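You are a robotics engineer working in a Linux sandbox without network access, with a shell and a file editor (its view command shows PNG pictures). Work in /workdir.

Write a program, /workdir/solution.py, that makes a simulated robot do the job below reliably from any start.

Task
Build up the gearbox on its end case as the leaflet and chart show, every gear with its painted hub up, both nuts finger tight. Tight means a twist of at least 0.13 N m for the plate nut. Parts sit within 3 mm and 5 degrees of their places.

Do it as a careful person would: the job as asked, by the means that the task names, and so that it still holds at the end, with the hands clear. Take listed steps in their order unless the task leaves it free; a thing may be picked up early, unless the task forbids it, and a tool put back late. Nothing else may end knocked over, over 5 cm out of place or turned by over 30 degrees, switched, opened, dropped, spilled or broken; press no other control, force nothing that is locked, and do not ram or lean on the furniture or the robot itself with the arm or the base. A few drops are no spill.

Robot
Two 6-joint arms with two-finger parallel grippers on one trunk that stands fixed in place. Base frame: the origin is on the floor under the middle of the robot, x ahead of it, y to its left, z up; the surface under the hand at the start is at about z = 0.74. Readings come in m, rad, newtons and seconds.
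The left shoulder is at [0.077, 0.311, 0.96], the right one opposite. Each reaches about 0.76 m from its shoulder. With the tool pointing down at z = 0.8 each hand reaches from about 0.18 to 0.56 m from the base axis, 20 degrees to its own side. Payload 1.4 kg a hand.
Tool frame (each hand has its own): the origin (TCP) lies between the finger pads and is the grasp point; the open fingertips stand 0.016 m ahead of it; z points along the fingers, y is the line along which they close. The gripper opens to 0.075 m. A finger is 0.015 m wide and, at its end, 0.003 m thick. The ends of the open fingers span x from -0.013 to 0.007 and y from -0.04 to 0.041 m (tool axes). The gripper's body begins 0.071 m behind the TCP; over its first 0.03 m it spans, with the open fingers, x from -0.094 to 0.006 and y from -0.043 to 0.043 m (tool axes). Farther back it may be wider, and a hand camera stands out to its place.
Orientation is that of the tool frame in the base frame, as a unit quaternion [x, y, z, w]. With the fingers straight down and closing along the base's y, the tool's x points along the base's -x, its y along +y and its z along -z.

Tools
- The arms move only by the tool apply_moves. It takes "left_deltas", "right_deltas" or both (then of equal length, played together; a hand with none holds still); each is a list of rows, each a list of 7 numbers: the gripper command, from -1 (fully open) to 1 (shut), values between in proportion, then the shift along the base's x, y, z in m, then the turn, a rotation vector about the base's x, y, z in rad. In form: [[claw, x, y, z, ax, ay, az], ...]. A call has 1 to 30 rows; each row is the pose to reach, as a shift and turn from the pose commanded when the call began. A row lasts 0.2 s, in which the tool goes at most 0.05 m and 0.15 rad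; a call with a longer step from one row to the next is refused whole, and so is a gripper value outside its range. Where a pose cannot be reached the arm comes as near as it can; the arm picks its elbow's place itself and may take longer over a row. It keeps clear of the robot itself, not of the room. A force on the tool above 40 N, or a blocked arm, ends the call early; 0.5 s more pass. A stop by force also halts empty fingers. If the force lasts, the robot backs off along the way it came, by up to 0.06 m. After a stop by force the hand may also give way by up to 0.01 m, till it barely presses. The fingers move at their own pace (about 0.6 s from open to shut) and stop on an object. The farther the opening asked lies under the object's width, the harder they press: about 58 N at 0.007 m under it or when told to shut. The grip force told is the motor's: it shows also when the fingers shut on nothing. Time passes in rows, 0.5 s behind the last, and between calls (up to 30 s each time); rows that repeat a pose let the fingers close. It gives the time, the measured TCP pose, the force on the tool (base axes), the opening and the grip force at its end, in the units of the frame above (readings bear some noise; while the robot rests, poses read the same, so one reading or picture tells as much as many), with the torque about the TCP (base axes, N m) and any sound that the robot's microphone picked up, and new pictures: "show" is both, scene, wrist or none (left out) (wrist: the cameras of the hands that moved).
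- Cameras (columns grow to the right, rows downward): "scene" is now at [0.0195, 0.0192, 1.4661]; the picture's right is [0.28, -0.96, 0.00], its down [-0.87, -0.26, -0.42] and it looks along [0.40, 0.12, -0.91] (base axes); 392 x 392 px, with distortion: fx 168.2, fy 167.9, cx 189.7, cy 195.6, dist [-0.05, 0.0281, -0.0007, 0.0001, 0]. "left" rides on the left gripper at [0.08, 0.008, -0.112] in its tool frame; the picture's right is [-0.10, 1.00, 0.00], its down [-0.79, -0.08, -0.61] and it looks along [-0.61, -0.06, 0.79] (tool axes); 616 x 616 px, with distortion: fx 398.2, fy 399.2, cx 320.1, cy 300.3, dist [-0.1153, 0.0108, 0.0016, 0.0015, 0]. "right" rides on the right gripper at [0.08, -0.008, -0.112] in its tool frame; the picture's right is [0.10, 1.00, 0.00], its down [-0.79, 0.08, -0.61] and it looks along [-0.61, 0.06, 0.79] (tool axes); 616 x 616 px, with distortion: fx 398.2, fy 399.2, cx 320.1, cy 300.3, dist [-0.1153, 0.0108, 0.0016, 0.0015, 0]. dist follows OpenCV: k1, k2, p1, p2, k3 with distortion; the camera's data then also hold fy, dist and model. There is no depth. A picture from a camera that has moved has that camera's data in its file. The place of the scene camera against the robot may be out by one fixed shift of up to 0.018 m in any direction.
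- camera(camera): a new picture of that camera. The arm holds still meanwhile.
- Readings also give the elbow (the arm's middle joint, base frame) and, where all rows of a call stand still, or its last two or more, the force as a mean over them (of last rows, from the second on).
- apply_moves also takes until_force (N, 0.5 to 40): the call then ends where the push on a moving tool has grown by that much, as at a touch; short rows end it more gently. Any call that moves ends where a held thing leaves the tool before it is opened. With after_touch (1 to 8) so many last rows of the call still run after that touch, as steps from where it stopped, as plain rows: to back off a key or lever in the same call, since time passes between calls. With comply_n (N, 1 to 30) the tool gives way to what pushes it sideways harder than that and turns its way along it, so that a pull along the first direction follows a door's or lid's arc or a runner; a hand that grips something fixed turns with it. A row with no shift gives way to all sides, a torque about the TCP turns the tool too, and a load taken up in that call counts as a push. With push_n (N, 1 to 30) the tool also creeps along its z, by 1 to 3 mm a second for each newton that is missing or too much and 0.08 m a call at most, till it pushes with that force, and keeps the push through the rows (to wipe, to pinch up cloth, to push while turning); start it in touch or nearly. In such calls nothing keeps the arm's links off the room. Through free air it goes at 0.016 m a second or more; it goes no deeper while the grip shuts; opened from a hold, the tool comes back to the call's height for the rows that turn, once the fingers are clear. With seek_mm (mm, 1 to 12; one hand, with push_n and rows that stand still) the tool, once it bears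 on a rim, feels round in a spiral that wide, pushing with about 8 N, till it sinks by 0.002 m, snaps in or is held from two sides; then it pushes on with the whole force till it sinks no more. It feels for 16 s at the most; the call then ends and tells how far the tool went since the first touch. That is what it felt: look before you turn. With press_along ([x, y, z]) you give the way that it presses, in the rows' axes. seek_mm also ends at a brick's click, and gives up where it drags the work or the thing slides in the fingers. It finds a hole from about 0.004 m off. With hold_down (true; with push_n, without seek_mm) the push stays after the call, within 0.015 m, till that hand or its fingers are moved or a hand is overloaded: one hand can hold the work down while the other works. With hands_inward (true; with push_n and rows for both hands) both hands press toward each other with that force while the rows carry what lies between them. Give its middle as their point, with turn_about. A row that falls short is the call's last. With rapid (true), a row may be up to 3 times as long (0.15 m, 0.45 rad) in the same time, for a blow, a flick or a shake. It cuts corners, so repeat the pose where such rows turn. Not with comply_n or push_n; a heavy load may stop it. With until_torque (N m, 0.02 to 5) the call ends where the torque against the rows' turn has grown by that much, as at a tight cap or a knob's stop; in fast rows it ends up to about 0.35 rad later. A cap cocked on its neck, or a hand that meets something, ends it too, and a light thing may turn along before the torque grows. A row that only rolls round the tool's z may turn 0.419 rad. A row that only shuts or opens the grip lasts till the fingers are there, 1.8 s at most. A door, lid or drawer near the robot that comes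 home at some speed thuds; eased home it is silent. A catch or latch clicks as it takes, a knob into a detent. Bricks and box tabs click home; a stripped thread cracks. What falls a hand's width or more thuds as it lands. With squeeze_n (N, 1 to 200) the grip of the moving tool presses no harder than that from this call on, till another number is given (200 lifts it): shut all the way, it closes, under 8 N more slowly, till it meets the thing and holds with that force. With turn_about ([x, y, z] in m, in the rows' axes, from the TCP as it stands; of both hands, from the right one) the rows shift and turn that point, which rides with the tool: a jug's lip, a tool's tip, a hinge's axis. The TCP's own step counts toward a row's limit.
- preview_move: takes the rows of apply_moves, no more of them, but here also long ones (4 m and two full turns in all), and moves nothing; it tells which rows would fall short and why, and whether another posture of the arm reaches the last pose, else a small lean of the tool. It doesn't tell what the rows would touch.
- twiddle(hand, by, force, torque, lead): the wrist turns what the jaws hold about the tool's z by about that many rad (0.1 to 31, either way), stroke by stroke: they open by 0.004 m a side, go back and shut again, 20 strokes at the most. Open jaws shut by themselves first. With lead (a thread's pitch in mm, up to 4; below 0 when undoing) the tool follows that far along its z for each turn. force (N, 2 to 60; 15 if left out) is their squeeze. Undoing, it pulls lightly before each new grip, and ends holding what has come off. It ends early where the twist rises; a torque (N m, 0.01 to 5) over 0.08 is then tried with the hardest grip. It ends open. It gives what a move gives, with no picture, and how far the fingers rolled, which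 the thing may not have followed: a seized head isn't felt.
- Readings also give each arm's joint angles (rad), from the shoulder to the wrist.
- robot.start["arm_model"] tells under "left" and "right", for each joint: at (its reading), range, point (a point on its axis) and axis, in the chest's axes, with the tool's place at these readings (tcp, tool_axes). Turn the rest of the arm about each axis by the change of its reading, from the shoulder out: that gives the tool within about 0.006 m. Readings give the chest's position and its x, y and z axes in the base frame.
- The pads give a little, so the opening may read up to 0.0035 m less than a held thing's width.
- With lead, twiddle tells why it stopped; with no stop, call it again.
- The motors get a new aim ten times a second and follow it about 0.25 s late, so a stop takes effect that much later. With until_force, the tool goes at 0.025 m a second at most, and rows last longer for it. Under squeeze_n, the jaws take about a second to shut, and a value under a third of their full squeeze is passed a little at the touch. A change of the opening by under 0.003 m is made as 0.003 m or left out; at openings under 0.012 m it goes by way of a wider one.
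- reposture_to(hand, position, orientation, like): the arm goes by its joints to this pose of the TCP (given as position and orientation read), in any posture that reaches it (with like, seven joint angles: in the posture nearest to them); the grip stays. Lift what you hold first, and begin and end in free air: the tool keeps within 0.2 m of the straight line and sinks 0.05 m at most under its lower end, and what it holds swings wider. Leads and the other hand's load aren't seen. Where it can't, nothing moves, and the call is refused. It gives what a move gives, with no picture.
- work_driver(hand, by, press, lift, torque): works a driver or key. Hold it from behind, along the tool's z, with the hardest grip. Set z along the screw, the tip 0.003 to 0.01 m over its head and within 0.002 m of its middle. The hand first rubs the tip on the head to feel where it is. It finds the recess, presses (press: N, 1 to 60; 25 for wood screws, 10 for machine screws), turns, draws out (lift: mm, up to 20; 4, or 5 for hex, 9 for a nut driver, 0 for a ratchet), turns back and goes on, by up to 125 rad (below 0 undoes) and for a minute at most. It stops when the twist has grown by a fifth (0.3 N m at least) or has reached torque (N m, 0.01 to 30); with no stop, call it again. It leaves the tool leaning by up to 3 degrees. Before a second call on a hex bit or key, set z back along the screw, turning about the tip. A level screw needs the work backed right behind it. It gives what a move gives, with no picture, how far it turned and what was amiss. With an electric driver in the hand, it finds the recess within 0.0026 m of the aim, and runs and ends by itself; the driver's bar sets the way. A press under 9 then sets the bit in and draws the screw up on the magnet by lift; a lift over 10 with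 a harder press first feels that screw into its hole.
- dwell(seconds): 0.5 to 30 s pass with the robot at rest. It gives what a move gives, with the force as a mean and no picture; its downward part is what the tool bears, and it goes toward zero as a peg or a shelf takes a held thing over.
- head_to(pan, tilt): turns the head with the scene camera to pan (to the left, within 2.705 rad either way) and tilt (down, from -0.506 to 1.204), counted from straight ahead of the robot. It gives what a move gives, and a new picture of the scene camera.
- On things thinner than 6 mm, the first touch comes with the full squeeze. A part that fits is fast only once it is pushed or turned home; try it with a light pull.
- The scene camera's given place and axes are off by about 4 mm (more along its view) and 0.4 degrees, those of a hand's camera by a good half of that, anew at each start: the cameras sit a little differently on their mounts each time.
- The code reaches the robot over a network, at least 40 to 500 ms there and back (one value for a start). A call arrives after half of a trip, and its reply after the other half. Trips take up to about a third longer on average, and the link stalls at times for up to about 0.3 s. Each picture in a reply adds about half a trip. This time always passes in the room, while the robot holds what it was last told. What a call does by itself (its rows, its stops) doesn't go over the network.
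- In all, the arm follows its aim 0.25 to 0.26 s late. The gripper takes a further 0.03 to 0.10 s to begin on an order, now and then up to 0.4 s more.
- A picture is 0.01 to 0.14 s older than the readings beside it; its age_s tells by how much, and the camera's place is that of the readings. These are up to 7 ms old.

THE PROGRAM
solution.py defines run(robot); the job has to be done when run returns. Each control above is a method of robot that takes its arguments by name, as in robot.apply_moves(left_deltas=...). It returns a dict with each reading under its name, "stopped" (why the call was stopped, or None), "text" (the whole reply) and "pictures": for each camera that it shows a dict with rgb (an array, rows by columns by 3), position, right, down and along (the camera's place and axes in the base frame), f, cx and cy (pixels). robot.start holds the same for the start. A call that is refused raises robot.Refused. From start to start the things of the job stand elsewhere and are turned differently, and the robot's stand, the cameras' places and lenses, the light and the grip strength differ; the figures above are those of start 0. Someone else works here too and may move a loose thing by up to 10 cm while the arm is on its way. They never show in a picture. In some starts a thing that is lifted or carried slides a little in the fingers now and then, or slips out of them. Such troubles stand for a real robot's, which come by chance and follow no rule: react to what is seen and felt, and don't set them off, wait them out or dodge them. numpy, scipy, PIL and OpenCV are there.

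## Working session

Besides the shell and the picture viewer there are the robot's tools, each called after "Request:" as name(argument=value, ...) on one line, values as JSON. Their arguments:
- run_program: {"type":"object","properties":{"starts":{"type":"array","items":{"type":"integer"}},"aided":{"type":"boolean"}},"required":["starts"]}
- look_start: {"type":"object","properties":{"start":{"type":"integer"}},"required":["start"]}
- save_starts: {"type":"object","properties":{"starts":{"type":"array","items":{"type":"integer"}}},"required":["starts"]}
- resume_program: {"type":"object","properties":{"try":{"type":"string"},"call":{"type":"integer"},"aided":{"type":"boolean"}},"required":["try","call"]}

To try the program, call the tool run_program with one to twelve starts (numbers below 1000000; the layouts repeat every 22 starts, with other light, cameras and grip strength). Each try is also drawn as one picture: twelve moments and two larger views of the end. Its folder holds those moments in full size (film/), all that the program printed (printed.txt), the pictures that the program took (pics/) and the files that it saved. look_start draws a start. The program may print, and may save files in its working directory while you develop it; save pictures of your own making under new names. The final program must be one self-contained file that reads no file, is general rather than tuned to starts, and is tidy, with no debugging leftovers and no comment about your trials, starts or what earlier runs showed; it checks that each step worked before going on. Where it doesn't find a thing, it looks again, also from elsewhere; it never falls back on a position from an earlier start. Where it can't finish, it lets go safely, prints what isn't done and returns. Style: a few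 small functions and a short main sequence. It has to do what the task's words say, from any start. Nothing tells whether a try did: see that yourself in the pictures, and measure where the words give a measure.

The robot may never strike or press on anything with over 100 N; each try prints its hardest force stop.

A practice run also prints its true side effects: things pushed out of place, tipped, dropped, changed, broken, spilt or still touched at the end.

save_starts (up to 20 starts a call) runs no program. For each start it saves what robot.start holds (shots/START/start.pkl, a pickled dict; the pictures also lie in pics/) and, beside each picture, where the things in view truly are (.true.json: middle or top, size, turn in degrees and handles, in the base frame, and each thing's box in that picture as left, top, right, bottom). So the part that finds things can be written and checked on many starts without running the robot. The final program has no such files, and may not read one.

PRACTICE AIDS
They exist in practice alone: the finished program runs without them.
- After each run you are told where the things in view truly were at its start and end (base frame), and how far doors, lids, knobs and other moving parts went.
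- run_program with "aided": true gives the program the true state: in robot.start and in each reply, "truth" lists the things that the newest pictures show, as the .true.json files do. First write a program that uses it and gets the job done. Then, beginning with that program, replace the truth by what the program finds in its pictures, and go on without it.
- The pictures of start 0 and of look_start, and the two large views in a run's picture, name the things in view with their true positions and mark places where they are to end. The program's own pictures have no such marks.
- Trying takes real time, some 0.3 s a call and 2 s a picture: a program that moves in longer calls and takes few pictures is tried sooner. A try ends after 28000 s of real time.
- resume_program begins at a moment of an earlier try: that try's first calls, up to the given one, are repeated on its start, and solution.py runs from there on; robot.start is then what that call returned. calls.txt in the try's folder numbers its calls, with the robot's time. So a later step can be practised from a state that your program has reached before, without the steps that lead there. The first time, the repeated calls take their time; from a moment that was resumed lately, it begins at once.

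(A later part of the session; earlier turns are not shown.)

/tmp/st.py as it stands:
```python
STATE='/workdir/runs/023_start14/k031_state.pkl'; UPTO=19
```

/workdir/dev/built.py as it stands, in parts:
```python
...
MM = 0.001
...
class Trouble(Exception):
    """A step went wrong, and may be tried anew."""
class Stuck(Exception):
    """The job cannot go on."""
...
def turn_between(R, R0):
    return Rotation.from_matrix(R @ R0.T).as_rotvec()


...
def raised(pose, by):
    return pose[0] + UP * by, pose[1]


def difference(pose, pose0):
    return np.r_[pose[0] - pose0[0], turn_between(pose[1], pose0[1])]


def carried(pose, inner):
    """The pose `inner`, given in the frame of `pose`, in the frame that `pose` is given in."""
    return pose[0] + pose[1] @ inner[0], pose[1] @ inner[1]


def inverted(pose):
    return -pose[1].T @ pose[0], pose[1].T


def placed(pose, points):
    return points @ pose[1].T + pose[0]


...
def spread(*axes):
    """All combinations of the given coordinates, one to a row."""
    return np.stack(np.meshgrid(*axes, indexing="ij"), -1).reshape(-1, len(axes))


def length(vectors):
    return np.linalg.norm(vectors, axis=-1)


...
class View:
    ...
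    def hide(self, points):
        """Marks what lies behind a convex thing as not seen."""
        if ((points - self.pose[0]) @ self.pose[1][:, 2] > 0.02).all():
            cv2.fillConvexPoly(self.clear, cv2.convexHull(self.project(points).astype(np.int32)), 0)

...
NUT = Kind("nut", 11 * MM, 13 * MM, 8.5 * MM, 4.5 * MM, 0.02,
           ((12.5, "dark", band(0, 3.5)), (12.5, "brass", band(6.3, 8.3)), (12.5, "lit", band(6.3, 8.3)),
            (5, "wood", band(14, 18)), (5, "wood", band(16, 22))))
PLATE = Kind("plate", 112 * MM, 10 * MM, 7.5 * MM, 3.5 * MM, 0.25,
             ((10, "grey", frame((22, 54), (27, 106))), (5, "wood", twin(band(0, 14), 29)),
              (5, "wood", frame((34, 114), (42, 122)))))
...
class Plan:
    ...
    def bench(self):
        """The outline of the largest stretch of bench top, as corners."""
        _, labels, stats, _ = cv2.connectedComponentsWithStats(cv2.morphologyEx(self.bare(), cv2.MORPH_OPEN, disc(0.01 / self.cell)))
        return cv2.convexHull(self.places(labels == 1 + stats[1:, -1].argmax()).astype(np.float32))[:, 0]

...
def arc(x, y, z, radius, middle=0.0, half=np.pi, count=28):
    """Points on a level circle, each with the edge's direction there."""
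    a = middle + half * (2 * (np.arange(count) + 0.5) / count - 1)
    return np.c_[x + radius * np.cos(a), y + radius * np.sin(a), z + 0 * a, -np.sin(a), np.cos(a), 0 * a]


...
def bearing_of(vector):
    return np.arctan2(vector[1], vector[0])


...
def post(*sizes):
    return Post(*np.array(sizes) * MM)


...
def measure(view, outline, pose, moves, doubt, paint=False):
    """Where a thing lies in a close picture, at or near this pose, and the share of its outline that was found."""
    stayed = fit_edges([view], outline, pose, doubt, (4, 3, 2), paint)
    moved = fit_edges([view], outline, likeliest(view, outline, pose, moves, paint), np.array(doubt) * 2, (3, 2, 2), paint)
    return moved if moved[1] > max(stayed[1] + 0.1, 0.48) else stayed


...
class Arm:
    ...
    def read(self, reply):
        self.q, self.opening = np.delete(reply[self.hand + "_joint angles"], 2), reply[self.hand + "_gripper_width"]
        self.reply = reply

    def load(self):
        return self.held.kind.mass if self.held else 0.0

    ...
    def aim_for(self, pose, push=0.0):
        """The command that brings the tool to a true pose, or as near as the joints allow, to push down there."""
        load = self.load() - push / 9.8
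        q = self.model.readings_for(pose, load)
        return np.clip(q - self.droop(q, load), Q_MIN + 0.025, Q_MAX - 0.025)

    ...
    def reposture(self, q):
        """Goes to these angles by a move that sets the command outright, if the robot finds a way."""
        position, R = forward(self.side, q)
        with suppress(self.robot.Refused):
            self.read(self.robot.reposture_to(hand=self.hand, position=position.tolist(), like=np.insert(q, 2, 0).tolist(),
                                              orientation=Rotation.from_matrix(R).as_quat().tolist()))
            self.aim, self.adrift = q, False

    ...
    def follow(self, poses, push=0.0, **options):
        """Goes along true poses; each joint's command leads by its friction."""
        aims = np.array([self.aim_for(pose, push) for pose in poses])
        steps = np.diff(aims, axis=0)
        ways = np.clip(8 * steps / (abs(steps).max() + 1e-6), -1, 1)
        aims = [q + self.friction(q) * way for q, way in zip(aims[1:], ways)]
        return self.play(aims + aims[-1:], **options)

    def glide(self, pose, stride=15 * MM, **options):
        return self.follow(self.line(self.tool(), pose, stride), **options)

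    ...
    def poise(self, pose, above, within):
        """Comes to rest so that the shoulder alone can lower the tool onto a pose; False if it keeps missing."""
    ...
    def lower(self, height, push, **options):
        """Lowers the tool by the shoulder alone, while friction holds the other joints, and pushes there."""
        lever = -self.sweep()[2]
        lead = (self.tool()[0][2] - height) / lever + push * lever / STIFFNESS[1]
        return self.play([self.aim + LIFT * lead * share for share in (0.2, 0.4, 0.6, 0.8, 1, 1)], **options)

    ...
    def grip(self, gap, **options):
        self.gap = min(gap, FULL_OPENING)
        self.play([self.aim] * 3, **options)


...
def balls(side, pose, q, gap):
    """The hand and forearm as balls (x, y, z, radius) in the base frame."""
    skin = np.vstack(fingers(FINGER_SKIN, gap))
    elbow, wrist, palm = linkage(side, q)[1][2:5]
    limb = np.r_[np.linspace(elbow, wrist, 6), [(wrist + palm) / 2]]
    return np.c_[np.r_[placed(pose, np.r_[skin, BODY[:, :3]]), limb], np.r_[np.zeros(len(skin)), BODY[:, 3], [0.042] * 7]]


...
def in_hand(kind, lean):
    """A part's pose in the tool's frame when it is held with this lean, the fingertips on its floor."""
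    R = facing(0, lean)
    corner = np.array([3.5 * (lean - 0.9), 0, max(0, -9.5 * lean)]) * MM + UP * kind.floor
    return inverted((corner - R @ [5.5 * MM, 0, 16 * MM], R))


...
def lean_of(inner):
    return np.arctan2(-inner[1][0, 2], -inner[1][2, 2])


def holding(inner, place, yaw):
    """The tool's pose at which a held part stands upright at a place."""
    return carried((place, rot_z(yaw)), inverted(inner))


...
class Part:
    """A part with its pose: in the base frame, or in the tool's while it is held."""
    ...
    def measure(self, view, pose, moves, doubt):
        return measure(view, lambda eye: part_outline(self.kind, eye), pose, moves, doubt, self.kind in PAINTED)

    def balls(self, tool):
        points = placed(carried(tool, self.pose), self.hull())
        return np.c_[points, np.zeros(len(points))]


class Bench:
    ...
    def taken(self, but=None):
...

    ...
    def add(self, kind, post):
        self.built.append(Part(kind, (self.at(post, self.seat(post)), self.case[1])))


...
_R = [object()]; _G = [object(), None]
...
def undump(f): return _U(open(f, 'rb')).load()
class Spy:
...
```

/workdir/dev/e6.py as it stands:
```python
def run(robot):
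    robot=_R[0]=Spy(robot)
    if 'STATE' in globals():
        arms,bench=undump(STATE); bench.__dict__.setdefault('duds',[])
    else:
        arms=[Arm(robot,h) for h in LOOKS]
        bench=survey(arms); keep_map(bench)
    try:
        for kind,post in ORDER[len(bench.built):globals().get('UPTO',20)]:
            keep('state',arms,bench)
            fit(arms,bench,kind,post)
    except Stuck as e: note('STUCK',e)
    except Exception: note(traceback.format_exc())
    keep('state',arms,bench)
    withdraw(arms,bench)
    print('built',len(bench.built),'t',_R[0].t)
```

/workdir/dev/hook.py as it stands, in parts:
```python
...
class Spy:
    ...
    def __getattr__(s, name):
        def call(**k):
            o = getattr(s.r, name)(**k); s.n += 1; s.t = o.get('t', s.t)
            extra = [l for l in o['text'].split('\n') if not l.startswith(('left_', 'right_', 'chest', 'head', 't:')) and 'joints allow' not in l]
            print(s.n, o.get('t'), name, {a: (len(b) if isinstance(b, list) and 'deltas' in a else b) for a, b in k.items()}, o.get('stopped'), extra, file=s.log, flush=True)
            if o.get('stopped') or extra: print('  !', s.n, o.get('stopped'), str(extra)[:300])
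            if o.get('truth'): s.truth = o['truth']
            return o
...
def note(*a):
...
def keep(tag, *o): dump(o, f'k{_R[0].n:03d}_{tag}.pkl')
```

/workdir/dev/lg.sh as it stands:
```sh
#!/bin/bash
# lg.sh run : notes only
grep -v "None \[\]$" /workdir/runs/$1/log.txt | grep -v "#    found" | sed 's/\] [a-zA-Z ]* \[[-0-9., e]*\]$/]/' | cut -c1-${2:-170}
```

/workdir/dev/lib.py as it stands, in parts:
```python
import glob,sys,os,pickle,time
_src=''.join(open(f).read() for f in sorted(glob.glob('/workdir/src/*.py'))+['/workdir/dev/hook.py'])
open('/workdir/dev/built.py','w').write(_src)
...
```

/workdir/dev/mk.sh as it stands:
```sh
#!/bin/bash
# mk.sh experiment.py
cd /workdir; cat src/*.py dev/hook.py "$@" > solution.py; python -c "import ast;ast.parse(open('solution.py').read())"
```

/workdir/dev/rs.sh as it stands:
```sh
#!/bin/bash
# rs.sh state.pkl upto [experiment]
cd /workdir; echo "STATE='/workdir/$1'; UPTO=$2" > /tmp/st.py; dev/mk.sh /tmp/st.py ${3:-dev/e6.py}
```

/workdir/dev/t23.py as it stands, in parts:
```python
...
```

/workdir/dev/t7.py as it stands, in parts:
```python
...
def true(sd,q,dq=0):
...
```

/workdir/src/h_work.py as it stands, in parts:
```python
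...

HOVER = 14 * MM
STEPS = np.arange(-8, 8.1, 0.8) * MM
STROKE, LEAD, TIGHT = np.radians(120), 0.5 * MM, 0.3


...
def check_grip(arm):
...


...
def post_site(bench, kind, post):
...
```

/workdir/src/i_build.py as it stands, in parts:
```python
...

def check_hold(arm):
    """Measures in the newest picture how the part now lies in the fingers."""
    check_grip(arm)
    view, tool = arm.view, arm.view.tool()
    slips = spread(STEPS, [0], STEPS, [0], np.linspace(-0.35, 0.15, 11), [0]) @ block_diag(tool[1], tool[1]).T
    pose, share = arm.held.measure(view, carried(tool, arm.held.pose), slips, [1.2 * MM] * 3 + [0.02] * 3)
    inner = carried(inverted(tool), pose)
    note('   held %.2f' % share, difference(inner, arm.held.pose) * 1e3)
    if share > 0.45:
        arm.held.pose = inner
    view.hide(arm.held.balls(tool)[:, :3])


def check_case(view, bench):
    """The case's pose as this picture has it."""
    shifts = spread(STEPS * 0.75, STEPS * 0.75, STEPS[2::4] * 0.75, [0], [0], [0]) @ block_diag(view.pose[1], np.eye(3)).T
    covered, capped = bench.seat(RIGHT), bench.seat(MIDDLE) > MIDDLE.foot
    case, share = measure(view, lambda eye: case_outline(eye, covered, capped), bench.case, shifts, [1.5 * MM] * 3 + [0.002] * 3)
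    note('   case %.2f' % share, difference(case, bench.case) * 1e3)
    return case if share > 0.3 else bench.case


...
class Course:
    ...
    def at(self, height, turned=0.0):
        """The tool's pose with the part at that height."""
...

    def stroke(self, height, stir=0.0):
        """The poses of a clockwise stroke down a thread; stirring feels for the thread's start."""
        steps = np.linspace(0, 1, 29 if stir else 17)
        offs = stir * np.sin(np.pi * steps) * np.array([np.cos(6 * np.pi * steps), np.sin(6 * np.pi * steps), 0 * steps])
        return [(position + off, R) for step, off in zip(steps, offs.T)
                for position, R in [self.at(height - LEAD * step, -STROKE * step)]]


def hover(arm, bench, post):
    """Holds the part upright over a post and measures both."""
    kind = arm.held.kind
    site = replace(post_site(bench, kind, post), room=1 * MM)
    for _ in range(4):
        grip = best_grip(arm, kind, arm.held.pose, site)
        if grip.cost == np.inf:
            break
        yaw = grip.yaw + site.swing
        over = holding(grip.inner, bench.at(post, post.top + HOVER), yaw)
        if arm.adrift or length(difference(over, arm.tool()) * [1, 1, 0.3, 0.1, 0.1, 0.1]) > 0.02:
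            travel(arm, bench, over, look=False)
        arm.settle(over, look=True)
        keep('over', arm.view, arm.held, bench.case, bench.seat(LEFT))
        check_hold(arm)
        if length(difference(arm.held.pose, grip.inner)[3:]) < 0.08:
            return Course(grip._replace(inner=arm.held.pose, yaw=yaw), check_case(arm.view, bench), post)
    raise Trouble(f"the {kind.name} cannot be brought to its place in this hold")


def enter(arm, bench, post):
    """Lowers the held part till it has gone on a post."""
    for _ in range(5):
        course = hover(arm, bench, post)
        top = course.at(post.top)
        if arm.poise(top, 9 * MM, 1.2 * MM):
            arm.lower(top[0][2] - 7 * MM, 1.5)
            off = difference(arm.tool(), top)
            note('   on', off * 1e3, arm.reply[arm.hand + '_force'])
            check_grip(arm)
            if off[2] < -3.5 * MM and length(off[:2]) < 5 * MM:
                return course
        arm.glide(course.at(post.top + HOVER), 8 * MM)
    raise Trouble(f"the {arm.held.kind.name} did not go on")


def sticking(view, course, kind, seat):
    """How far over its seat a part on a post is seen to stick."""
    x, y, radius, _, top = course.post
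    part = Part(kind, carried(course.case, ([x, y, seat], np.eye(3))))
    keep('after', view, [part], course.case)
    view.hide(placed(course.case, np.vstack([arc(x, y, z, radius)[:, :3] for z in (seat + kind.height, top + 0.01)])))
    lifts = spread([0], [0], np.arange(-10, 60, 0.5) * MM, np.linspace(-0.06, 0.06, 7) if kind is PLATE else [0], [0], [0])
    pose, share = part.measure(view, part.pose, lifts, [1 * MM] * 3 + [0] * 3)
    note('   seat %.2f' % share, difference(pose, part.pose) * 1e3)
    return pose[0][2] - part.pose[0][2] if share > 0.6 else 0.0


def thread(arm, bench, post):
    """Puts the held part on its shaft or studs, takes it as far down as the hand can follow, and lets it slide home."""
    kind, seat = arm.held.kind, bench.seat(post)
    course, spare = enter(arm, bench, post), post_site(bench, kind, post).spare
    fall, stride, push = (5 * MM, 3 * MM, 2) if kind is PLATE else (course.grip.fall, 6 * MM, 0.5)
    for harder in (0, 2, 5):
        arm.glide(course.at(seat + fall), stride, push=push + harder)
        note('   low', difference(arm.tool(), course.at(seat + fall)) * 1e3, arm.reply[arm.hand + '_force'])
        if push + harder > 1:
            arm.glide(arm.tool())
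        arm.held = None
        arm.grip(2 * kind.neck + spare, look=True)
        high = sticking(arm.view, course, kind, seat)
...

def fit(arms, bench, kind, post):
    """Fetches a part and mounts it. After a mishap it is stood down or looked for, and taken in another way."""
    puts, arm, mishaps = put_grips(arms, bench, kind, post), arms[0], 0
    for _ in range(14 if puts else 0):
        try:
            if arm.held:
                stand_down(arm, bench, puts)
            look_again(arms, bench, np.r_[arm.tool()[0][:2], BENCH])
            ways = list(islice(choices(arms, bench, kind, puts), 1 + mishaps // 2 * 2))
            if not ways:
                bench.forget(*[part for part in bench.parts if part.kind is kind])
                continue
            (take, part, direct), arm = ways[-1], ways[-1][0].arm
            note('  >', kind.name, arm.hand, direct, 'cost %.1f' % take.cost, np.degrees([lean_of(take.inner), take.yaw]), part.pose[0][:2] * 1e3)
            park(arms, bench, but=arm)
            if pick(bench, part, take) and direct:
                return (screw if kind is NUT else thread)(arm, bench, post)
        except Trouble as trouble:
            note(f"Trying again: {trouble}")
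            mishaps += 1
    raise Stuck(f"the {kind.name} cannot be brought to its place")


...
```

```bash
cd /workdir && python - <<'EOF'
s=open('src/i_build.py').read()
a=s.index('def check_hold('); b=s.index('def check_case(')
s=s[:a]+'''def check_hold(arm):
    """Measures in the newest picture how the part now lies in the fingers: it may have sunk, or swung between the pads."""
    check_grip(arm)
    view, tool = arm.view, arm.view.tool()
    pose = carried(tool, arm.held.pose)
    sinks, swings = spread(np.arange(-8, 10, 0.5) * MM, np.linspace(-0.4, 0.15, 23)).T
    turns = np.outer(swings, tool[1][:, 1])
    slips = np.c_[np.outer(sinks, view.pose[1][:, 1]) + np.cross(turns, pose[0] - placed(tool, PAD)), turns]
    pose, share = arm.held.measure(view, pose, slips, [1.2 * MM] * 3 + [0.02] * 3)
    note('   held %.2f' % share, difference(carried(inverted(tool), pose), arm.held.pose) * 1e3)
    if share > 0.45:
        arm.held.pose = carried(inverted(tool), pose)
    view.hide(arm.held.balls(tool)[:, :3])


'''+s[b:]
s=s.replace('''def check_hold(arm):''','''PAD = np.array([2, 0, 11]) * MM
STEPS = np.arange(-6, 6.1, 0.6) * MM
LEAD, TIGHT = 0.5 * MM, 0.2


def check_hold(arm):''')
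s=s.replace("spread(STEPS * 0.75, STEPS * 0.75, STEPS[2::4] * 0.75, [0], [0], [0])","spread(STEPS, STEPS, STEPS[2::4], [0], [0], [0])")
a=s.index('    def stroke(self'); b=s.index('def hover(')
s=s[:a]+'''    def path(self, height, sink, turned=0.0, stir=0.0, count=29):
        """Poses that sink from a height and turn clockwise; stirring feels for the fit."""
        steps = np.linspace(0, 1, count)
        offs = stir * np.sin(np.pi * steps) * np.array([np.cos(6 * np.pi * steps), np.sin(6 * np.pi * steps), 0 * steps])
        return [(position + off, R) for step, off in zip(steps, offs.T)
                for position, R in [self.at(height - sink * step, -turned * step)]]


'''+s[b:]
a=s.index('def enter('); b=s.index('def fit(')
s=s[:a]+'''def enter(arm, bench, post):
    """Lowers the held part till it has gone on a post; where it catches at the mouth, it is stirred gently."""
    for _ in range(4):
        course = hover(arm, bench, post)
        top = course.at(post.top)
        if arm.poise(top, 9 * MM, 1.2 * MM):
            arm.lower(top[0][2] - 7 * MM, 1.5)
            note('   at', difference(arm.tool(), top) * 1e3)
            if arm.tool()[0][2] > top[0][2] - 8 * MM:
                arm.follow(course.path(post.top - 4 * MM, 6 * MM, stir=3 * MM), push=1)
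            off = difference(arm.tool(), top)
            note('   on', off * 1e3, arm.reply[arm.hand + '_force'])
            check_grip(arm)
            if off[2] < -7 * MM and length(off[:2]) < 6 * MM:
                return course
        arm.glide(course.at(post.top + HOVER), 8 * MM)
    raise Trouble(f"the {arm.held.kind.name} did not go on")


def sticking(view, course, kind, seat):
    """How far over its seat a part on a post is seen to stick, and the share of its outline that shows there."""
    x, y, radius, _, top = course.post
    part = Part(kind, carried(course.case, ([x, y, seat], np.eye(3))))
    keep('after', view, [part], course.case)
    view.hide(placed(course.case, np.vstack([arc(x, y, z, radius)[:, :3] for z in (seat + kind.height, top + 0.01)])))
    lifts = spread([0], [0], np.arange(-10, 60, 0.5) * MM, np.linspace(-0.06, 0.06, 7) if kind is PLATE else [0], [0], [0])
    pose, share = part.measure(view, part.pose, lifts, [1 * MM] * 3 + [0] * 3)
    note('   seat %.2f' % share, difference(pose, part.pose) * 1e3)
    return (pose[0][2] - part.pose[0][2]) * (share > 0.6), share


def thread(arm, bench, post):
    """Puts the held part on its shaft or studs, takes it as far down as the hand can follow, and lets it slide home."""
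    part, kind, seat = arm.held, arm.held.kind, bench.seat(post)
    course, spare = enter(arm, bench, post), post_site(bench, kind, post).spare
    fall, stride, push = (5 * MM, 3 * MM, 2) if kind is PLATE else (course.grip.fall, 6 * MM, 0.5)
    for harder in (0, 2, 5):
        arm.glide(course.at(seat + fall), stride, push=push + harder)
        note('   low', difference(arm.tool(), course.at(seat + fall)) * 1e3, arm.reply[arm.hand + '_force'])
        if push + harder > 1:
            arm.glide(arm.tool())
        arm.held = None
        arm.grip(2 * kind.neck + spare, look=True)
        high, share = sticking(arm.view, course, kind, seat)
        if kind is PLATE and share < 0.3:
            arm.grip(0)
            arm.held = part
            raise Trouble("the plate lies askew")
        if high < 4 * MM:
            bench.add(kind, post)
            return arm.glide(course.at(post.top + HOVER), 3 * stride)
        arm.glide(course.at(seat + max(high, fall) + 3 * MM), stride)
        arm.grip(0)
    raise Stuck(f"the {kind.name} does not go down to its seat")


def start_nut(arm, bench, post):
    """Turns the held nut onto its stud, till a light pull shows that the thread has taken."""
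    for _ in range(6):
        course = hover(arm, bench, post)
        top = course.at(post.top)
        arm.poise(top, 8 * MM, 1 * MM)
        arm.lower(top[0][2] - 2 * MM, 0.5)
        arm.follow(course.path(post.top - 1 * MM, LEAD, STROKE, stir=2.5 * MM), push=1)
        low = arm.tool()[0][2]
        arm.glide(course.at(post.top + 13 * MM, -STROKE), 3 * MM)
        check_grip(arm)
        note('   pull %.1f' % ((arm.tool()[0][2] - low) * 1e3))
        if arm.tool()[0][2] - low < 6.5 * MM:
            arm.glide(course.at(post.top - 1.5 * MM, -STROKE), 3 * MM)
            return course
    raise Trouble("the nut did not take its thread")


def twisted(arm, poses, torque):
    """Turns along these poses; True if the twist against the turn grew by that much."""
    arm.follow(poses, until_torque=torque)
    return "torque" in (arm.reply["stopped"] or "")


def tighten(arm, course):
    """Eases the seated nut back with a hard grip and turns it home slowly; True if the twist grew as far as it should."""
    stroke, now = course.path(course.post.foot, 0, STROKE, count=59), arm.tool()
    reached = np.argmin([length(turn_between(R, now[1])) for _, R in stroke])
    arm.grip(0, squeeze_n=200)
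    arm.follow([now] + stroke[reached::-3])
    note('   eased', reached, 'width %.1f' % (arm.opening * 1e3), arm.reply[arm.hand + '_ft_torque'])
    return twisted(arm, stroke, TIGHT)


def screw(arm, bench, post):
    """Runs the held nut down its stud, stroke by stroke with a soft grip, and tightens it."""
    course, height = start_nut(arm, bench, post), post.top - 1.5 * MM
    course.grip, arm.held = course.grip._replace(inner=in_hand(NUT, lean_of(course.grip.inner))), None
    for _ in range(45):
        stroke = course.path(max(height, post.foot), LEAD, STROKE, count=17)
        arm.grip(2 * NUT.neck + 16 * MM)
        if arm.adrift:
            arm.reposture(arm.aim_for(arm.tool()))
        arm.follow(stroke[::-1])
        arm.grip(0, squeeze_n=25)
        note('   stroke %.1f' % (height * 1e3), 'width %.1f' % (arm.opening * 1e3), difference(arm.tool(), stroke[0]) * 1e3)
        if arm.opening < 2 * NUT.neck - 4 * MM:
            arm.grip(2 * NUT.neck + 16 * MM)
            raise Trouble("the nut came off its stud")
        if arm.opening > 2 * NUT.neck + 3 * MM:
            height = max(height, post.foot) + 2 * LEAD
            continue
        if twisted(arm, stroke, 0.12) and height < post.foot + 2 * MM and tighten(arm, course):
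            note('   tight', 'width %.1f' % (arm.opening * 1e3), arm.reply[arm.hand + '_ft_torque'], np.degrees(turn_between(arm.tool()[1], stroke[0][1])))
            bench.add(NUT, post)
            arm.grip(2 * NUT.neck + 16 * MM)
            return arm.glide(raised(arm.tool(), 30 * MM), 8 * MM)
        height -= LEAD
    raise Stuck("the nut does not come tight")


'''+s[b:]
open('src/i_build.py','w').write(s)
s=open('src/h_work.py').read()
s=s.replace('''HOVER = 14 * MM
STEPS = np.arange(-8, 8.1, 0.8) * MM
STROKE, LEAD, TIGHT = np.radians(120), 0.5 * MM, 0.3
''','''HOVER, STROKE = 14 * MM, np.radians(120)
''')
open('src/h_work.py','w').write(s)
s=open('dev/hook.py').read()
s=s.replace("""            if o.get('stopped') or extra: print('  !', s.n, o.get('stopped'), str(extra)[:300])
""","""            if (o.get('stopped') or extra) and 'torque grew' not in str(o.get('stopped')): print('  !', s.n, (o.get('stopped') or str(extra))[:90])
""")
open('dev/hook.py','w').write(s)
EOF
ls runs/032_start16/k*state*|tail -4; grep -n "> nut" -B3 runs/032_start16/log.txt | cut -c1-120; dev/par.sh dev/t23.py
```

```text
runs/032_start16/k325_state.pkl
runs/032_start16/k350_state.pkl
runs/032_start16/k458_state.pkl
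runs/032_start16/k618_state.pkl
677-349 888.8 apply_moves {'left_deltas': 3, 'show': 'wrist'} None []
678-#    seat 0.73 [ 0.5  1.8  0.9 -0.  -0.   0. ]
679-350 890.3 apply_moves {'left_deltas': 4, 'show': 'none'} None []
680:#   > nut left True cost 4.3 [  51.  -116.1] [ 318.4 -221.1]
--
827-#    tight [0.1, -0.15, -0.11]
828-457 1240.1 apply_moves {'left_deltas': 3, 'show': 'none'} None []
829-458 1241.8 apply_moves {'left_deltas': 5, 'show': 'none'} None []
830:#   > nut right True cost 2.0 [40.   2.1] [ 532.8 -282.7]
0 17s sleeve r10 RELAY c0.3 put l25 0.3 n5 | bearin r25 RELAY c0.0 put l25 0.2 n5 | nut l20 c1.0 put l20 1.0 n5 | nut r40 RELAY c0.4 put l20 1.0 n5
1 14s sleeve r25 RELAY c0.1 put l25 0.3 n5 | sleeve r44 RELAY c0.5 put l25 0.3 n5 | bearin r25 RELAY c0.1 put l25 0.2 n5 | plate r25 RELAY c0.5 put l25 1.0 n5 | nut l30 c1.3 put l30 1.2 n5 | nut r44 RELAY c0.5 put l30 1.3 n2
2 13s sleeve l40 RELAY c0.7 put l25 0.3 n6 | nut r30 RELAY c0.1 put l20 1.0 n5 | nut r51 RELAY c0.8 put r25 1.2 n3
3 13s sleeve r20 RELAY c0.1 put l25 0.3 n5 | blue g l40 RELAY c0.3 put l25 0.2 n5 | bearin r35 RELAY c0.3 put l25 0.2 n5 | plate r37 RELAY c0.4 put l25 1.0 n5 | nut l25 c1.2 put l25 1.1 n5 | nut r25 RELAY c0.1 put l30 1.3 n3
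4 16s brass  r25 RELAY c0.0 put l25 1.1 n5 | brass  r20 RELAY c0.2 put l25 0.2 n5 | sleeve r25 RELAY c0.0 put l25 0.3 n5 | bearin r20 RELAY c0.1 put l25 0.2 n5 | plate r20 RELAY c0.3 put l20 0.9 n5 | nut l20 c1.0 put l20 1.0 n5 | nut r44 RELAY c0.5 put l20 1.0 n5
5 15s white  l40 RELAY c0.4 put l30 1.7 n4 | sleeve r20 RELAY c0.1 put l25 0.4 n5 | sleeve r40 RELAY c0.4 put l25 0.3 n5 | brass  r20 RELAY c0.1 put l25 0.2 n5 | sleeve r44 RELAY c0.5 put l25 0.3 n5 | bearin r25 RELAY c0.0 put l25 0.1 n5 | bearin r25 RELAY c0.1 put l25 0.2 n5 | plate r20 RELAY c0.3 put l25 0.9 n5 | nut l35 c1.7 put l35 1.3 n5 | nut r20 RELAY c0.1 put l25 1.1 n4
6 15s sleeve r40 RELAY c0.4 put l25 0.3 n5 | bearin r25 RELAY c0.0 put l25 0.2 n5 | nut l20 c1.1 put l20 1.0 n5 | nut l25 c1.2 put l25 1.1 n5
7 16s red ge l44 RELAY c0.4 put l35 1.2 n5 | brass  r25 RELAY c0.1 put l25 1.1 n5 | brass  l48 RELAY c1.5 put l25 0.2 n5 | plate r48 RELAY c1.6 put l25 0.9 n5 | nut r25 RELAY c0.1 put l20 1.0 n5 | nut r30 RELAY c0.1 put l25 1.2 n4
8 15s sleeve r44 RELAY c0.5 put l25 0.3 n6 | nut r20 RELAY c0.1 put l20 1.1 n4 | nut r51 RELAY c1.0 put r25 1.2 n4
9 15s sleeve r25 RELAY c0.1 put l25 0.3 n5 | sleeve r20 RELAY c0.1 put l25 0.3 n5 | bearin r25 RELAY c0.0 put l25 0.2 n5 | plate r48 RELAY c1.3 put l25 1.0 n5 | nut r25 RELAY c0.0 put l20 1.0 n5 | nut r35 c2.0 put r35 1.8 n3
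10 16s sleeve r20 RELAY c0.1 put l25 0.3 n5 | sleeve r25 RELAY c0.1 put l25 0.3 n5 | bearin r10 RELAY c0.4 put l25 0.2 n5 | nut l30 c1.3 put l30 1.2 n5 | nut r35 c2.5 put r35 2.2 n6
11 15s sleeve r25 RELAY c0.1 put l35 0.9 n4 | sleeve r44 RELAY c0.6 put l30 0.4 n5 | sleeve r48 RELAY c0.6 put l25 0.3 n5 | blue g l44 RELAY c0.5 put l25 0.2 n5 | nut r20 RELAY c0.1 put l25 1.1 n4 | nut r35 c1.7 put r35 1.5 n1
12 15s sleeve r25 RELAY c0.0 put l25 0.4 n5 | sleeve r25 RELAY c0.0 put l25 0.3 n5 | brass  r25 RELAY c0.1 put l25 0.2 n5 | sleeve r20 RELAY c0.1 put l25 0.3 n5 | bearin r20 RELAY c0.1 put l25 0.2 n5 | nut l25 c1.2 put l25 1.0 n5 | nut r51 RELAY c1.3 put l20 1.1 n4
13 16s red ge l55 RELAY c1.3 put l35 1.2 n5 | sleeve r25 RELAY c0.0 put l25 0.3 n5 | sleeve r25 RELAY c0.1 put l25 0.3 n5 | bearin r20 RELAY c0.1 put l25 0.2 n5 | plate r30 RELAY c0.5 put l25 0.9 n5 | nut r20 RELAY c0.1 put l20 1.0 n5 | nut r35 RELAY c0.2 put l25 1.1 n4
14 14s white  l44 RELAY c0.5 put l35 1.6 n4 | sleeve r40 RELAY c0.3 put l25 0.3 n5 | bearin r20 RELAY c0.1 put l25 0.2 n5 | plate r25 RELAY c0.1 put l25 1.0 n5 | nut r20 RELAY c0.1 put l20 1.0 n5 | nut r55 RELAY c3.8 put l30 1.4 n2
15 17s sleeve r35 RELAY c0.2 put l25 0.3 n5 | sleeve l-20 RELAY c1.5 put l25 0.3 n5 | bearin r10 RELAY c0.3 put l25 0.2 n5 | nut r25 RELAY c0.0 put l20 1.0 n5 | nut r35 c2.0 put r35 1.9 n6
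16 20s sleeve r20 RELAY c0.1 put l25 0.3 n5 | sleeve r-20 RELAY c1.7 put l25 0.3 n5 | bearin r10 RELAY c0.4 put l25 0.2 n5 | plate r20 RELAY c0.2 put l20 0.9 n5 | nut r25 RELAY c0.0 put l20 1.0 n5 | nut r20 RELAY c0.1 put l20 1.0 n5
17 16s sleeve r25 RELAY c0.1 put l25 0.3 n5 | sleeve r44 RELAY c0.4 put l25 0.3 n5 | bearin r35 RELAY c0.2 put l25 0.2 n5 | plate r25 RELAY c0.3 put l25 0.9 n5 | nut r25 RELAY c0.0 put l20 1.0 n5 | nut r20 RELAY c0.1 put l20 1.0 n5
18 17s sleeve r25 RELAY c0.0 put l25 0.3 n5 | sleeve l46 RELAY c3.5 put l25 0.3 n5 | blue g l40 RELAY c0.4 put l25 0.2 n5 | bearin r40 RELAY c0.3 put l25 0.2 n5 | bearin r40 RELAY c0.3 put l25 0.2 n5 | plate r20 RELAY c0.3 put l25 1.0 n5 | nut l25 c1.2 put l25 1.1 n5 | nut r20 RELAY c0.1 put l30 1.3 n3
19 17s sleeve r10 RELAY c0.4 put l25 0.3 n5 | sleeve r25 RELAY c0.7 put l25 0.3 n5 | bearin r20 RELAY c0.1 put l25 0.2 n5 | nut l30 c1.3 put l30 1.2 n5 | nut r30 RELAY c0.1 put l20 1.0 n5
```

```bash
cd /workdir && dev/rs.sh runs/032_start16/k350_state.pkl 20 && sed -n '350,352p' runs/032_start16/calls.txt | cut -c1-150
```

```text
350 890.3 s apply_moves
351 897.9 s apply_moves
352 899.8 s apply_moves
```

Request:
resume_program(try="032_start16", call=350)

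```text
start 16: the program ran to its end; ended at 1566 s after 227 calls; force stops 0; side effects: none; picture: runs/033_start16/film.png
truly, at the start (base frame, m): eighteen tooth gear middle [0.59, 0.435, 0.75], turned -164.0 degrees; forty tooth gear middle [0.54, 0.696, 0.75], turned 106.0 degrees; twenty-three tooth gear middle [0.415, 0.53, 0.75], turned -46.0 degrees; spacer sleeve middle [0.389, -0.283, 0.745], turned -34.0 degrees; synchro hub middle [0.616, 0.088, 0.745], turned 7.0 degrees; twenty-three tooth gear middle [0.376, 0.407, 0.75], turned -2.0 degrees; thirty-five tooth gear middle [0.319, 0.485, 0.75], turned -6.0 degrees; spacer sleeve middle [0.226, -0.045, 0.745], turned 67.0 degrees; spacer sleeve middle [0.382, -0.092, 0.745], turned -175.0 degrees; twenty-seven tooth gear middle [0.33, 0.616, 0.75], turned 98.0 degrees; thirty-one tooth gear middle [0.499, 0.503, 0.75], turned 106.0 degrees; spacer sleeve middle [0.553, -0.031, 0.745], turned 101.0 degrees; synchro hub middle [0.435, -0.189, 0.745], turned 67.0 degrees; thirty-one tooth gear middle [0.54, 0.308, 0.75], turned -57.0 degrees; twenty-seven tooth gear middle [0.466, 0.411, 0.75], turned 175.0 degrees; sealed bearing middle [0.255, -0.242, 0.746], turned 40.0 degrees
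truly, at the end (base frame, m): eighteen tooth gear middle [0.4, 0.239, 0.78], turned -180.0 degrees; forty tooth gear middle [0.4, 0.181, 0.78], turned 68.0 degrees; twenty-three tooth gear middle [0.365, 0.26, 0.78], turned -110.0 degrees; twenty-three tooth gear middle [0.4, 0.239, 0.81], turned -22.0 degrees; thirty-five tooth gear middle [0.4, 0.181, 0.81], turned -48.0 degrees; twenty-seven tooth gear middle [0.4, 0.181, 0.87], turned 32.0 degrees; thirty-one tooth gear middle [0.4, 0.181, 0.84], turned 75.0 degrees; synchro hub middle [0.4, 0.181, 0.855], turned 67.0 degrees; thirty-one tooth gear middle [0.4, 0.239, 0.87], turned -46.0 degrees; twenty-seven tooth gear middle [0.4, 0.239, 0.84], turned 126.0 degrees; sealed bearing middle [0.4, 0.239, 0.886], turned 22.0 degrees; sealed bearing middle [0.4, 0.181, 0.886], turned -65.0 degrees; bearing plate middle [0.4, 0.21, 0.888], turned 90.0 degrees; plate nut middle [0.4, 0.302, 0.899], turned -154.0 degrees; plate nut middle [0.4, 0.118, 0.899], turned -6.0 degrees
  ! 214 stopped in row 25 (left hand): the held thing left the tool; the commanded pose is now the
built 20 t 1566.2
```

```bash
cd /workdir && dev/lg.sh 033_start16 150 | grep -v "poise\|loc " | awk '!/stroke 1(5[4-9]|6)/'
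```

```text
#   > nut right False cost 0.0 [25.  -5.4] [ 532.8 -282.7]
#    see 0.87 [  2.    0.5  -1.6   0.   -0.  368.1]
#    landed [ 0.4 -0.1  3.4 -0.3 -6.1 -1. ]
#    landed [-0.6  2.  -0.9  2.5  5.4  7.8]
#    down [-0.6  2.  -0.9  2.5  5.4  7.8] width 16.0 [-2.4, 0.4, 0.7]
#    stand [275. 125. 740.] 63.165956529225554
#   > nut left True cost 1.1 [ 20.  -61.7] [274.3 124.9]
#    see 0.86 [  0.5  -4.1  -0.9  -0.   -0.  -13.2]
#    landed [ 0.6 -1.2  0.9 -2.9  1.6  1.4]
#    down [ 0.5 -1.1  1.1 -1.7  3.1  1.4] width 16.0 [-1.0, 2.0, 1.4]
#    held 0.60 [ 0.4  0.1 -0.3  2.1  8.  -5.7]
#    case 0.68 [ 0.3  0.2  0.4 -0.9  0.  -0.4]
#    pull 1.3
#    stroke 153.5 width 16.2 [ 0.9  1.6  0.2 -1.8  2.4 10.6]
#    stroke 153.0 width 16.2 [ 0.3  0.8  0.1 -1.2  1.5  4.5]
103 1214.9 apply_moves {'left_deltas': 18, 'show': 'none', 'until_torque': 0.12} stopped in row 4 (left hand): the torque grew by the amount asked; th
#    eased 3 width 16.0 [0.07, 0.05, -0.14]
106 1219.2 apply_moves {'left_deltas': 30, 'show': 'none', 'until_torque': 0.2} stopped in row 6 (left hand): the torque grew by the amount asked; the
#    tight width 16.0 [-0.03, 0.08, -0.19] [ 0.1  0.2 -4.7]
#   > nut right False cost 0.1 [20. 32.] [ 318.4 -221.1]
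#    see 0.83 [  0.9   0.6  -0.6  -0.   -0.  -74.4]
#    landed [-2.2  0.5 -1.2 -8.8  5.4  6.6]
#    down [-1.5  0.1 -1.6 -8.3  3.5  4.6] width 16.0 [0.4, 0.9, 1.5]
#    stand [275. 125. 740.] 63.165956529225554
#   > nut left True cost 1.1 [ 20.  -61.5] [274.9 125.8]
#    see 0.83 [  0.6  -2.8  -0.3  -0.   -0.  -10. ]
#    landed [  0.6  -2.1   1.9 -11.2  -2.    1.8]
#    down [-0.3 -1.5  0.9 -7.7  2.9  3. ] width 16.0 [-2.8, 2.8, 0.9]
#   room 18.49044201062161
#    held 0.68 [ 0.4  0.1  1.   1.6 -1.1 -6.6]
#    case 0.61 [ 0.6 -0.4 -0.8 -1.1 -0.8 -0.3]
#    pull 1.7
#    stroke 153.5 width 16.2 [ 2.7  0.9  0.3 -2.2  0.1 10.8]
#    stroke 153.0 width 16.2 [ 2.6  1.8  0.6 -4.9  3.6  8.8]
211 1531.7 apply_moves {'left_deltas': 18, 'show': 'none', 'until_torque': 0.12} stopped in row 4 (left hand): the torque grew by the amount asked; th
#    eased 2 width 16.0 [-0.3, -0.17, -0.17]
214 1540.1 apply_moves {'left_deltas': 30, 'show': 'none', 'until_torque': 0.2} stopped in row 25 (left hand): the held thing left the tool; the comma
#    stroke 152.5 width 17.8 [ 2.2  0.6  0.6 -5.2 -0.3  7. ]
219 1552.0 apply_moves {'left_deltas': 18, 'show': 'none', 'until_torque': 0.12} stopped in row 6 (left hand): the torque grew by the amount asked; th
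#    eased 10 width 16.0 [0.03, 0.16, -0.23]
222 1557.4 apply_moves {'left_deltas': 30, 'show': 'none', 'until_torque': 0.2} stopped in row 8 (left hand): the torque grew by the amount asked; the
#    tight width 16.0 [0.06, -0.02, -0.13] [ 0.2 -0.8 -7.4]
```

```bash
cd /workdir && sed -n '556,566p' runs/033_start16/calls.txt | cut -c1-120; grep -n "^20[5-9] \|^21[0-4] " runs/033_start16/log.txt | cut -c1-120; ls runs/033_start16/*.pkl; cat runs/033_start16/log.txt | grep -A3 "^207 " | cut -c1-100
```

```text
556 1517.5 s apply_moves
557 1522.6 s apply_moves
558 1524.0 s apply_moves
559 1528.2 s apply_moves
560 1530.4 s apply_moves
561 1531.7 s apply_moves
562 1532.9 s apply_moves
563 1533.9 s apply_moves
564 1540.1 s apply_moves
565 1541.5 s apply_moves
566 1542.3 s reposture_to
279:205 1515.3 apply_moves {'left_deltas': 18, 'show': 'none'} None []
280:206 1517.5 apply_moves {'left_deltas': 3, 'show': 'none', 'squeeze_n': 25} None []
282:207 1522.6 apply_moves {'left_deltas': 18, 'show': 'none', 'until_torque': 0.12} None []
283:208 1524.0 apply_moves {'left_deltas': 3, 'show': 'none'} None []
284:209 1528.2 apply_moves {'left_deltas': 18, 'show': 'none'} None []
285:210 1530.4 apply_moves {'left_deltas': 3, 'show': 'none', 'squeeze_n': 25} None []
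287:211 1531.7 apply_moves {'left_deltas': 18, 'show': 'none', 'until_torque': 0.12} stopped in row 4 (left hand): the t
288:212 1532.9 apply_moves {'left_deltas': 3, 'show': 'none', 'squeeze_n': 200} None []
289:213 1533.9 apply_moves {'left_deltas': 2, 'show': 'none'} None []
291:214 1540.1 apply_moves {'left_deltas': 30, 'show': 'none', 'until_torque': 0.2} stopped in row 25 (left hand): the h
runs/033_start16/k000_state.pkl
runs/033_start16/k004_see.pkl
runs/033_start16/k020_see.pkl
runs/033_start16/k026_over.pkl
runs/033_start16/k108_state.pkl
runs/033_start16/k114_see.pkl
runs/033_start16/k126_see.pkl
runs/033_start16/k132_over.pkl
runs/033_start16/k224_state.pkl
207 1522.6 apply_moves {'left_deltas': 18, 'show': 'none', 'until_torque': 0.12} None []
208 1524.0 apply_moves {'left_deltas': 3, 'show': 'none'} None []
209 1528.2 apply_moves {'left_deltas': 18, 'show': 'none'} None []
210 1530.4 apply_moves {'left_deltas': 3, 'show': 'none', 'squeeze_n': 25} None []
```

```bash
cd /workdir && cat > dev/e7.py <<'EOF'
def run(robot):
    robot=_R[0]=Spy(robot)
    arms,bench=undump(STATE); arm=arms[0]; arm.read(robot.start); arm.held=None; arm.gap=33*MM; arm.aim=arm.q
    arm.reposture(arm.aim_for(arm.tool()))
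    inner=in_hand(NUT,lean_of(in_hand(NUT,np.radians(20)))); P=carried(arm.tool(),inner); yaw=bearing_of(P[1][:,0])
    at=lambda deg: holding(inner,P[0],yaw-np.radians(deg))
    def nut():
        c=[t for t in (robot.truth or []) if 'nut' in t['name']]
        if not c: return None
        t=min(c,key=lambda t:length(np.array(t.get('middle',t.get('top')))-P[0])); return t.get('turn',t.get('turn_degrees',t))
    def go(a,b,look=True,**k):
        arm.follow([at(d) for d in np.linspace(a,b,max(2,int(abs(b-a)/3)+1))],look=look,**k)
        r=arm.reply; y=-np.degrees(turn_between(arm.tool()[1],at(0)[1])[2])
        print('to %d hand %.1f w %.1f tz %.2f'%(b,y,arm.opening*1e3,r['left_ft_torque'][2]),nut() if look else '',(r['stopped'] or '')[:50],r.get('sound') or '')
    arm.grip(0,squeeze_n=200)
    go(0,-20); go(-20,-40); go(-40,-30); go(-30,-20); go(-20,-10)
    for d in range(-10,24,2): go(d,d+2)
    for d in range(24,-12,-3): go(d,d-3)
    print('soft'); arm.grip(33*MM); arm.grip(0,squeeze_n=25)
    for d in range(-12,42,3): go(d,d+3)
EOF
dev/rs.sh runs/033_start16/k108_state.pkl 20 dev/e7.py; python - <<'EOF'
import json,glob
f=glob.glob('/workdir/shots/0/pics/*left*.true.json')[0]; d=json.load(open(f)); print(str(d)[:400])
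EOF
```

```text
{'time_s': 0.0, 'things': [{'name': 'eighteen tooth gear', 'centre': [0.593, 0.49, 0.75], 'size': [0.035, 0.035, 0.02], 'yaw': -88.0, 'tilt': 0, 'foot_top_z': [0.74, 0.76], 'box': [350, 329, 378, 355]}, {'name': 'forty tooth gear', 'centre': [0.469, 0.716, 0.75], 'size': [0.079, 0.079, 0.02], 'yaw': -24.0, 'tilt': 0, 'foot_top_z': [0.74, 0.76], 'box': [512, 235, 584, 297]}, {'name': 'twenty-three 
```

```bash
cd /workdir && sed -i "s/t.get('middle',t.get('top'))/t['centre']/; s/return t.get('turn',t.get('turn_degrees',t))/return t['yaw'],t['centre'][2]/" dev/e7.py && dev/rs.sh runs/033_start16/k108_state.pkl 20 dev/e7.py; grep -n "truth" dev/hook.py
```

```text
28:    def __init__(s, robot): s.r = robot; s.start = robot.start; s.Refused = robot.Refused; s.n = 0; s.log = open('log.txt', 'a'); s.truth = None; s.t = robot.start['t']
35:            if o.get('truth'): s.truth = o['truth']
```

Request:
resume_program(try="033_start16", call=558, aided=true)

```text
start 16: the program ran to its end; ended at 1590 s after 56 calls; force stops 0; side effects: gb nut1 is still touched; picture: runs/034_start16/film.png
truly, at the start (base frame, m): eighteen tooth gear middle [0.59, 0.435, 0.75], turned -164.0 degrees; forty tooth gear middle [0.54, 0.696, 0.75], turned 106.0 degrees; twenty-three tooth gear middle [0.415, 0.53, 0.75], turned -46.0 degrees; spacer sleeve middle [0.389, -0.283, 0.745], turned -34.0 degrees; synchro hub middle [0.616, 0.088, 0.745], turned 7.0 degrees; twenty-three tooth gear middle [0.376, 0.407, 0.75], turned -2.0 degrees; thirty-five tooth gear middle [0.319, 0.485, 0.75], turned -6.0 degrees; spacer sleeve middle [0.226, -0.045, 0.745], turned 67.0 degrees; spacer sleeve middle [0.382, -0.092, 0.745], turned -175.0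 degrees; twenty-seven tooth gear middle [0.33, 0.616, 0.75], turned 98.0 degrees; thirty-one tooth gear middle [0.499, 0.503, 0.75], turned 106.0 degrees; spacer sleeve middle [0.553, -0.031, 0.745], turned 101.0 degrees; synchro hub middle [0.435, -0.189, 0.745], turned 67.0 degrees; thirty-one tooth gear middle [0.54, 0.308, 0.75], turned -57.0 degrees; twenty-seven tooth gear middle [0.466, 0.411, 0.75], turned 175.0 degrees; sealed bearing middle [0.255, -0.242, 0.746], turned 40.0 degrees
truly, at the end (base frame, m): forty tooth gear middle [0.4, 0.181, 0.78], turned 68.0 degrees; twenty-three tooth gear middle [0.365, 0.26, 0.78], turned -110.0 degrees; twenty-three tooth gear middle [0.4, 0.239, 0.81], turned -22.0 degrees; thirty-five tooth gear middle [0.4, 0.181, 0.81], turned -48.0 degrees; twenty-seven tooth gear middle [0.4, 0.181, 0.87], turned 32.0 degrees; thirty-one tooth gear middle [0.4, 0.181, 0.84], turned 75.0 degrees; synchro hub middle [0.4, 0.181, 0.855], turned 67.0 degrees; thirty-one tooth gear middle [0.4, 0.239, 0.87], turned -46.0 degrees; twenty-seven tooth gear middle [0.4, 0.239, 0.84], turned 126.0 degrees; sealed bearing middle [0.4, 0.239, 0.886], turned 22.0 degrees; sealed bearing middle [0.4, 0.181, 0.886], turned -65.0 degrees; bearing plate middle [0.4, 0.21, 0.888], turned 90.0 degrees; plate nut middle [0.4, 0.302, 0.899], turned -154.0 degrees; plate nut middle [0.4, 0.118, 0.899], turned -10.0 degrees; gear stack chart middle [0.773, -0.035, 0.873], turned -91.0 degrees
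 
to -30 hand -30.8 w 16.0 tz 0.06 (32.0, 0.899)  
to -20 hand -20.3 w 16.0 tz 0.07 (21.0, 0.899)  
to -10 hand -10.4 w 16.0 tz 0.04 (11.0, 0.899)  
to -8 hand -8.1 w 16.0 tz 0.07 (9.0, 0.899)  
to -6 hand -6.3 w 16.0 tz 0.04 (7.0, 0.899)  
to -4 hand -4.3 w 16.0 tz 0.11 (5.0, 0.899)  
to -2 hand -2.6 w 16.0 tz 0.09 (4.0, 0.899)  
to 0 hand -0.8 w 16.0 tz 0.13 (2.0, 0.899)  
to 2 hand 1.5 w 16.0 tz 0.23 (0.0, 0.899)  
to 4 hand 2.8 w 16.0 tz 0.25 (-2.0, 0.899)  
to 6 hand 5.0 w 16.0 tz 0.25 (-4.0, 0.899)  
to 8 hand 6.5 w 16.0 tz 0.32 (-5.0, 0.899)  
to 10 hand 8.7 w 16.0 tz 0.39 (-7.0, 0.899)  
to 12 hand 10.3 w 16.0 tz 0.39 (-8.0, 0.899)  
to 14 hand 11.8 w 16.0 tz 0.47 (-10.0, 0.899)  
to 16 hand 13.7 w 16.0 tz 0.54 (-11.0, 0.899)  
to 18 hand 15.4 w 16.0 tz 0.61 (-12.0, 0.899)  
to 20 hand 17.3 w 16.0 tz 0.60 (-14.0, 0.899)  
to 22 hand 18.9 w 16.0 tz 0.63 (-15.0, 0.899)  
to 24 hand 20.9 w 16.0 tz 0.72 (-17.0, 0.899)  
to 21 hand 20.5 w 16.0 tz 0.09 (-17.0, 0.899)  
to 18 hand 19.0 w 16.0 tz -0.19 (-17.0, 0.899)  
to 15 hand 17.2 w 16.0 tz -0.37 (-17.0, 0.899)  
to 12 hand 15.1 w 16.0 tz -0.58 (-16.0, 0.899)  
to 9 hand 12.0 w 16.0 tz -0.50 (-14.0, 0.899)  
to 6 hand 8.5 w 16.0 tz -0.36 (-10.0, 0.899)  
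to 3 hand 5.1 w 16.0 tz -0.32 (-7.0, 0.899)  
to 0 hand 1.8 w 16.0 tz -0.27 (-4.0, 0.899)  
to -3 hand -1.6 w 16.0 tz -0.17 (0.0, 0.899)  
to -6 hand -5.3 w 16.0 tz -0.11 (4.0, 0.899)  
to -9 hand -8.6 w 16.0 tz -0.01 (7.0, 0.899)  
to -12 hand -11.5 w 16.0 tz -0.05 (10.0, 0.899)  
soft
to -9 hand -9.6 w 16.2 tz 0.05 (11.0, 0.899)  
to -6 hand -6.3 w 16.2 tz 0.04 (8.0, 0.899)  
to -3 hand -3.6 w 16.2 tz 0.11 (5.0, 0.899)  
to 0 hand -0.8 w 16.2 tz 0.14 (3.0, 0.899)  
to 3 hand 1.9 w 16.2 tz 0.21 (0.0, 0.899)  
to 6 hand 4.7 w 16.2 tz 0.24 (-3.0, 0.899)  
to 9 hand 7.4 w 16.4 tz 0.31 (-5.0, 0.899)  
to 12 hand 10.2 w 16.4 tz 0.37 (-7.0, 0.899)  
to 15 hand 13.3 w 16.6 tz 0.40 (-9.0, 0.899)  
to 18 hand 16.5 w 16.8 tz 0.38 (-9.0, 0.899)  
to 21 hand 19.5 w 17.2 tz 0.39 (-9.0, 0.899)  
to 24 hand 22.5 w 17.6 tz 0.38 (-9.0, 0.899)  
to 27 hand 26.0 w 17.8 tz 0.28 (-9.0, 0.899)  
to 30 hand 28.9 w 18.0 tz 0.28 (-9.0, 0.899)  
to 33 hand 31.6 w 18.0 tz 0.26 (-9.0, 0.899)  
to 36 hand 34.7 w 18.2 tz 0.25 (-9.0, 0.899)  
to 39 hand 37.9 w 18.0 tz 0.22 (-10.0, 0.899)  
  ! 56 stopped in row 2 (left hand): the held thing left the tool; the commanded pose is now the 
to 42 hand 42.2 w 0.0 tz 0.01 (-10.0, 0.899) stopped in row 2 (left hand): the held thing left
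```

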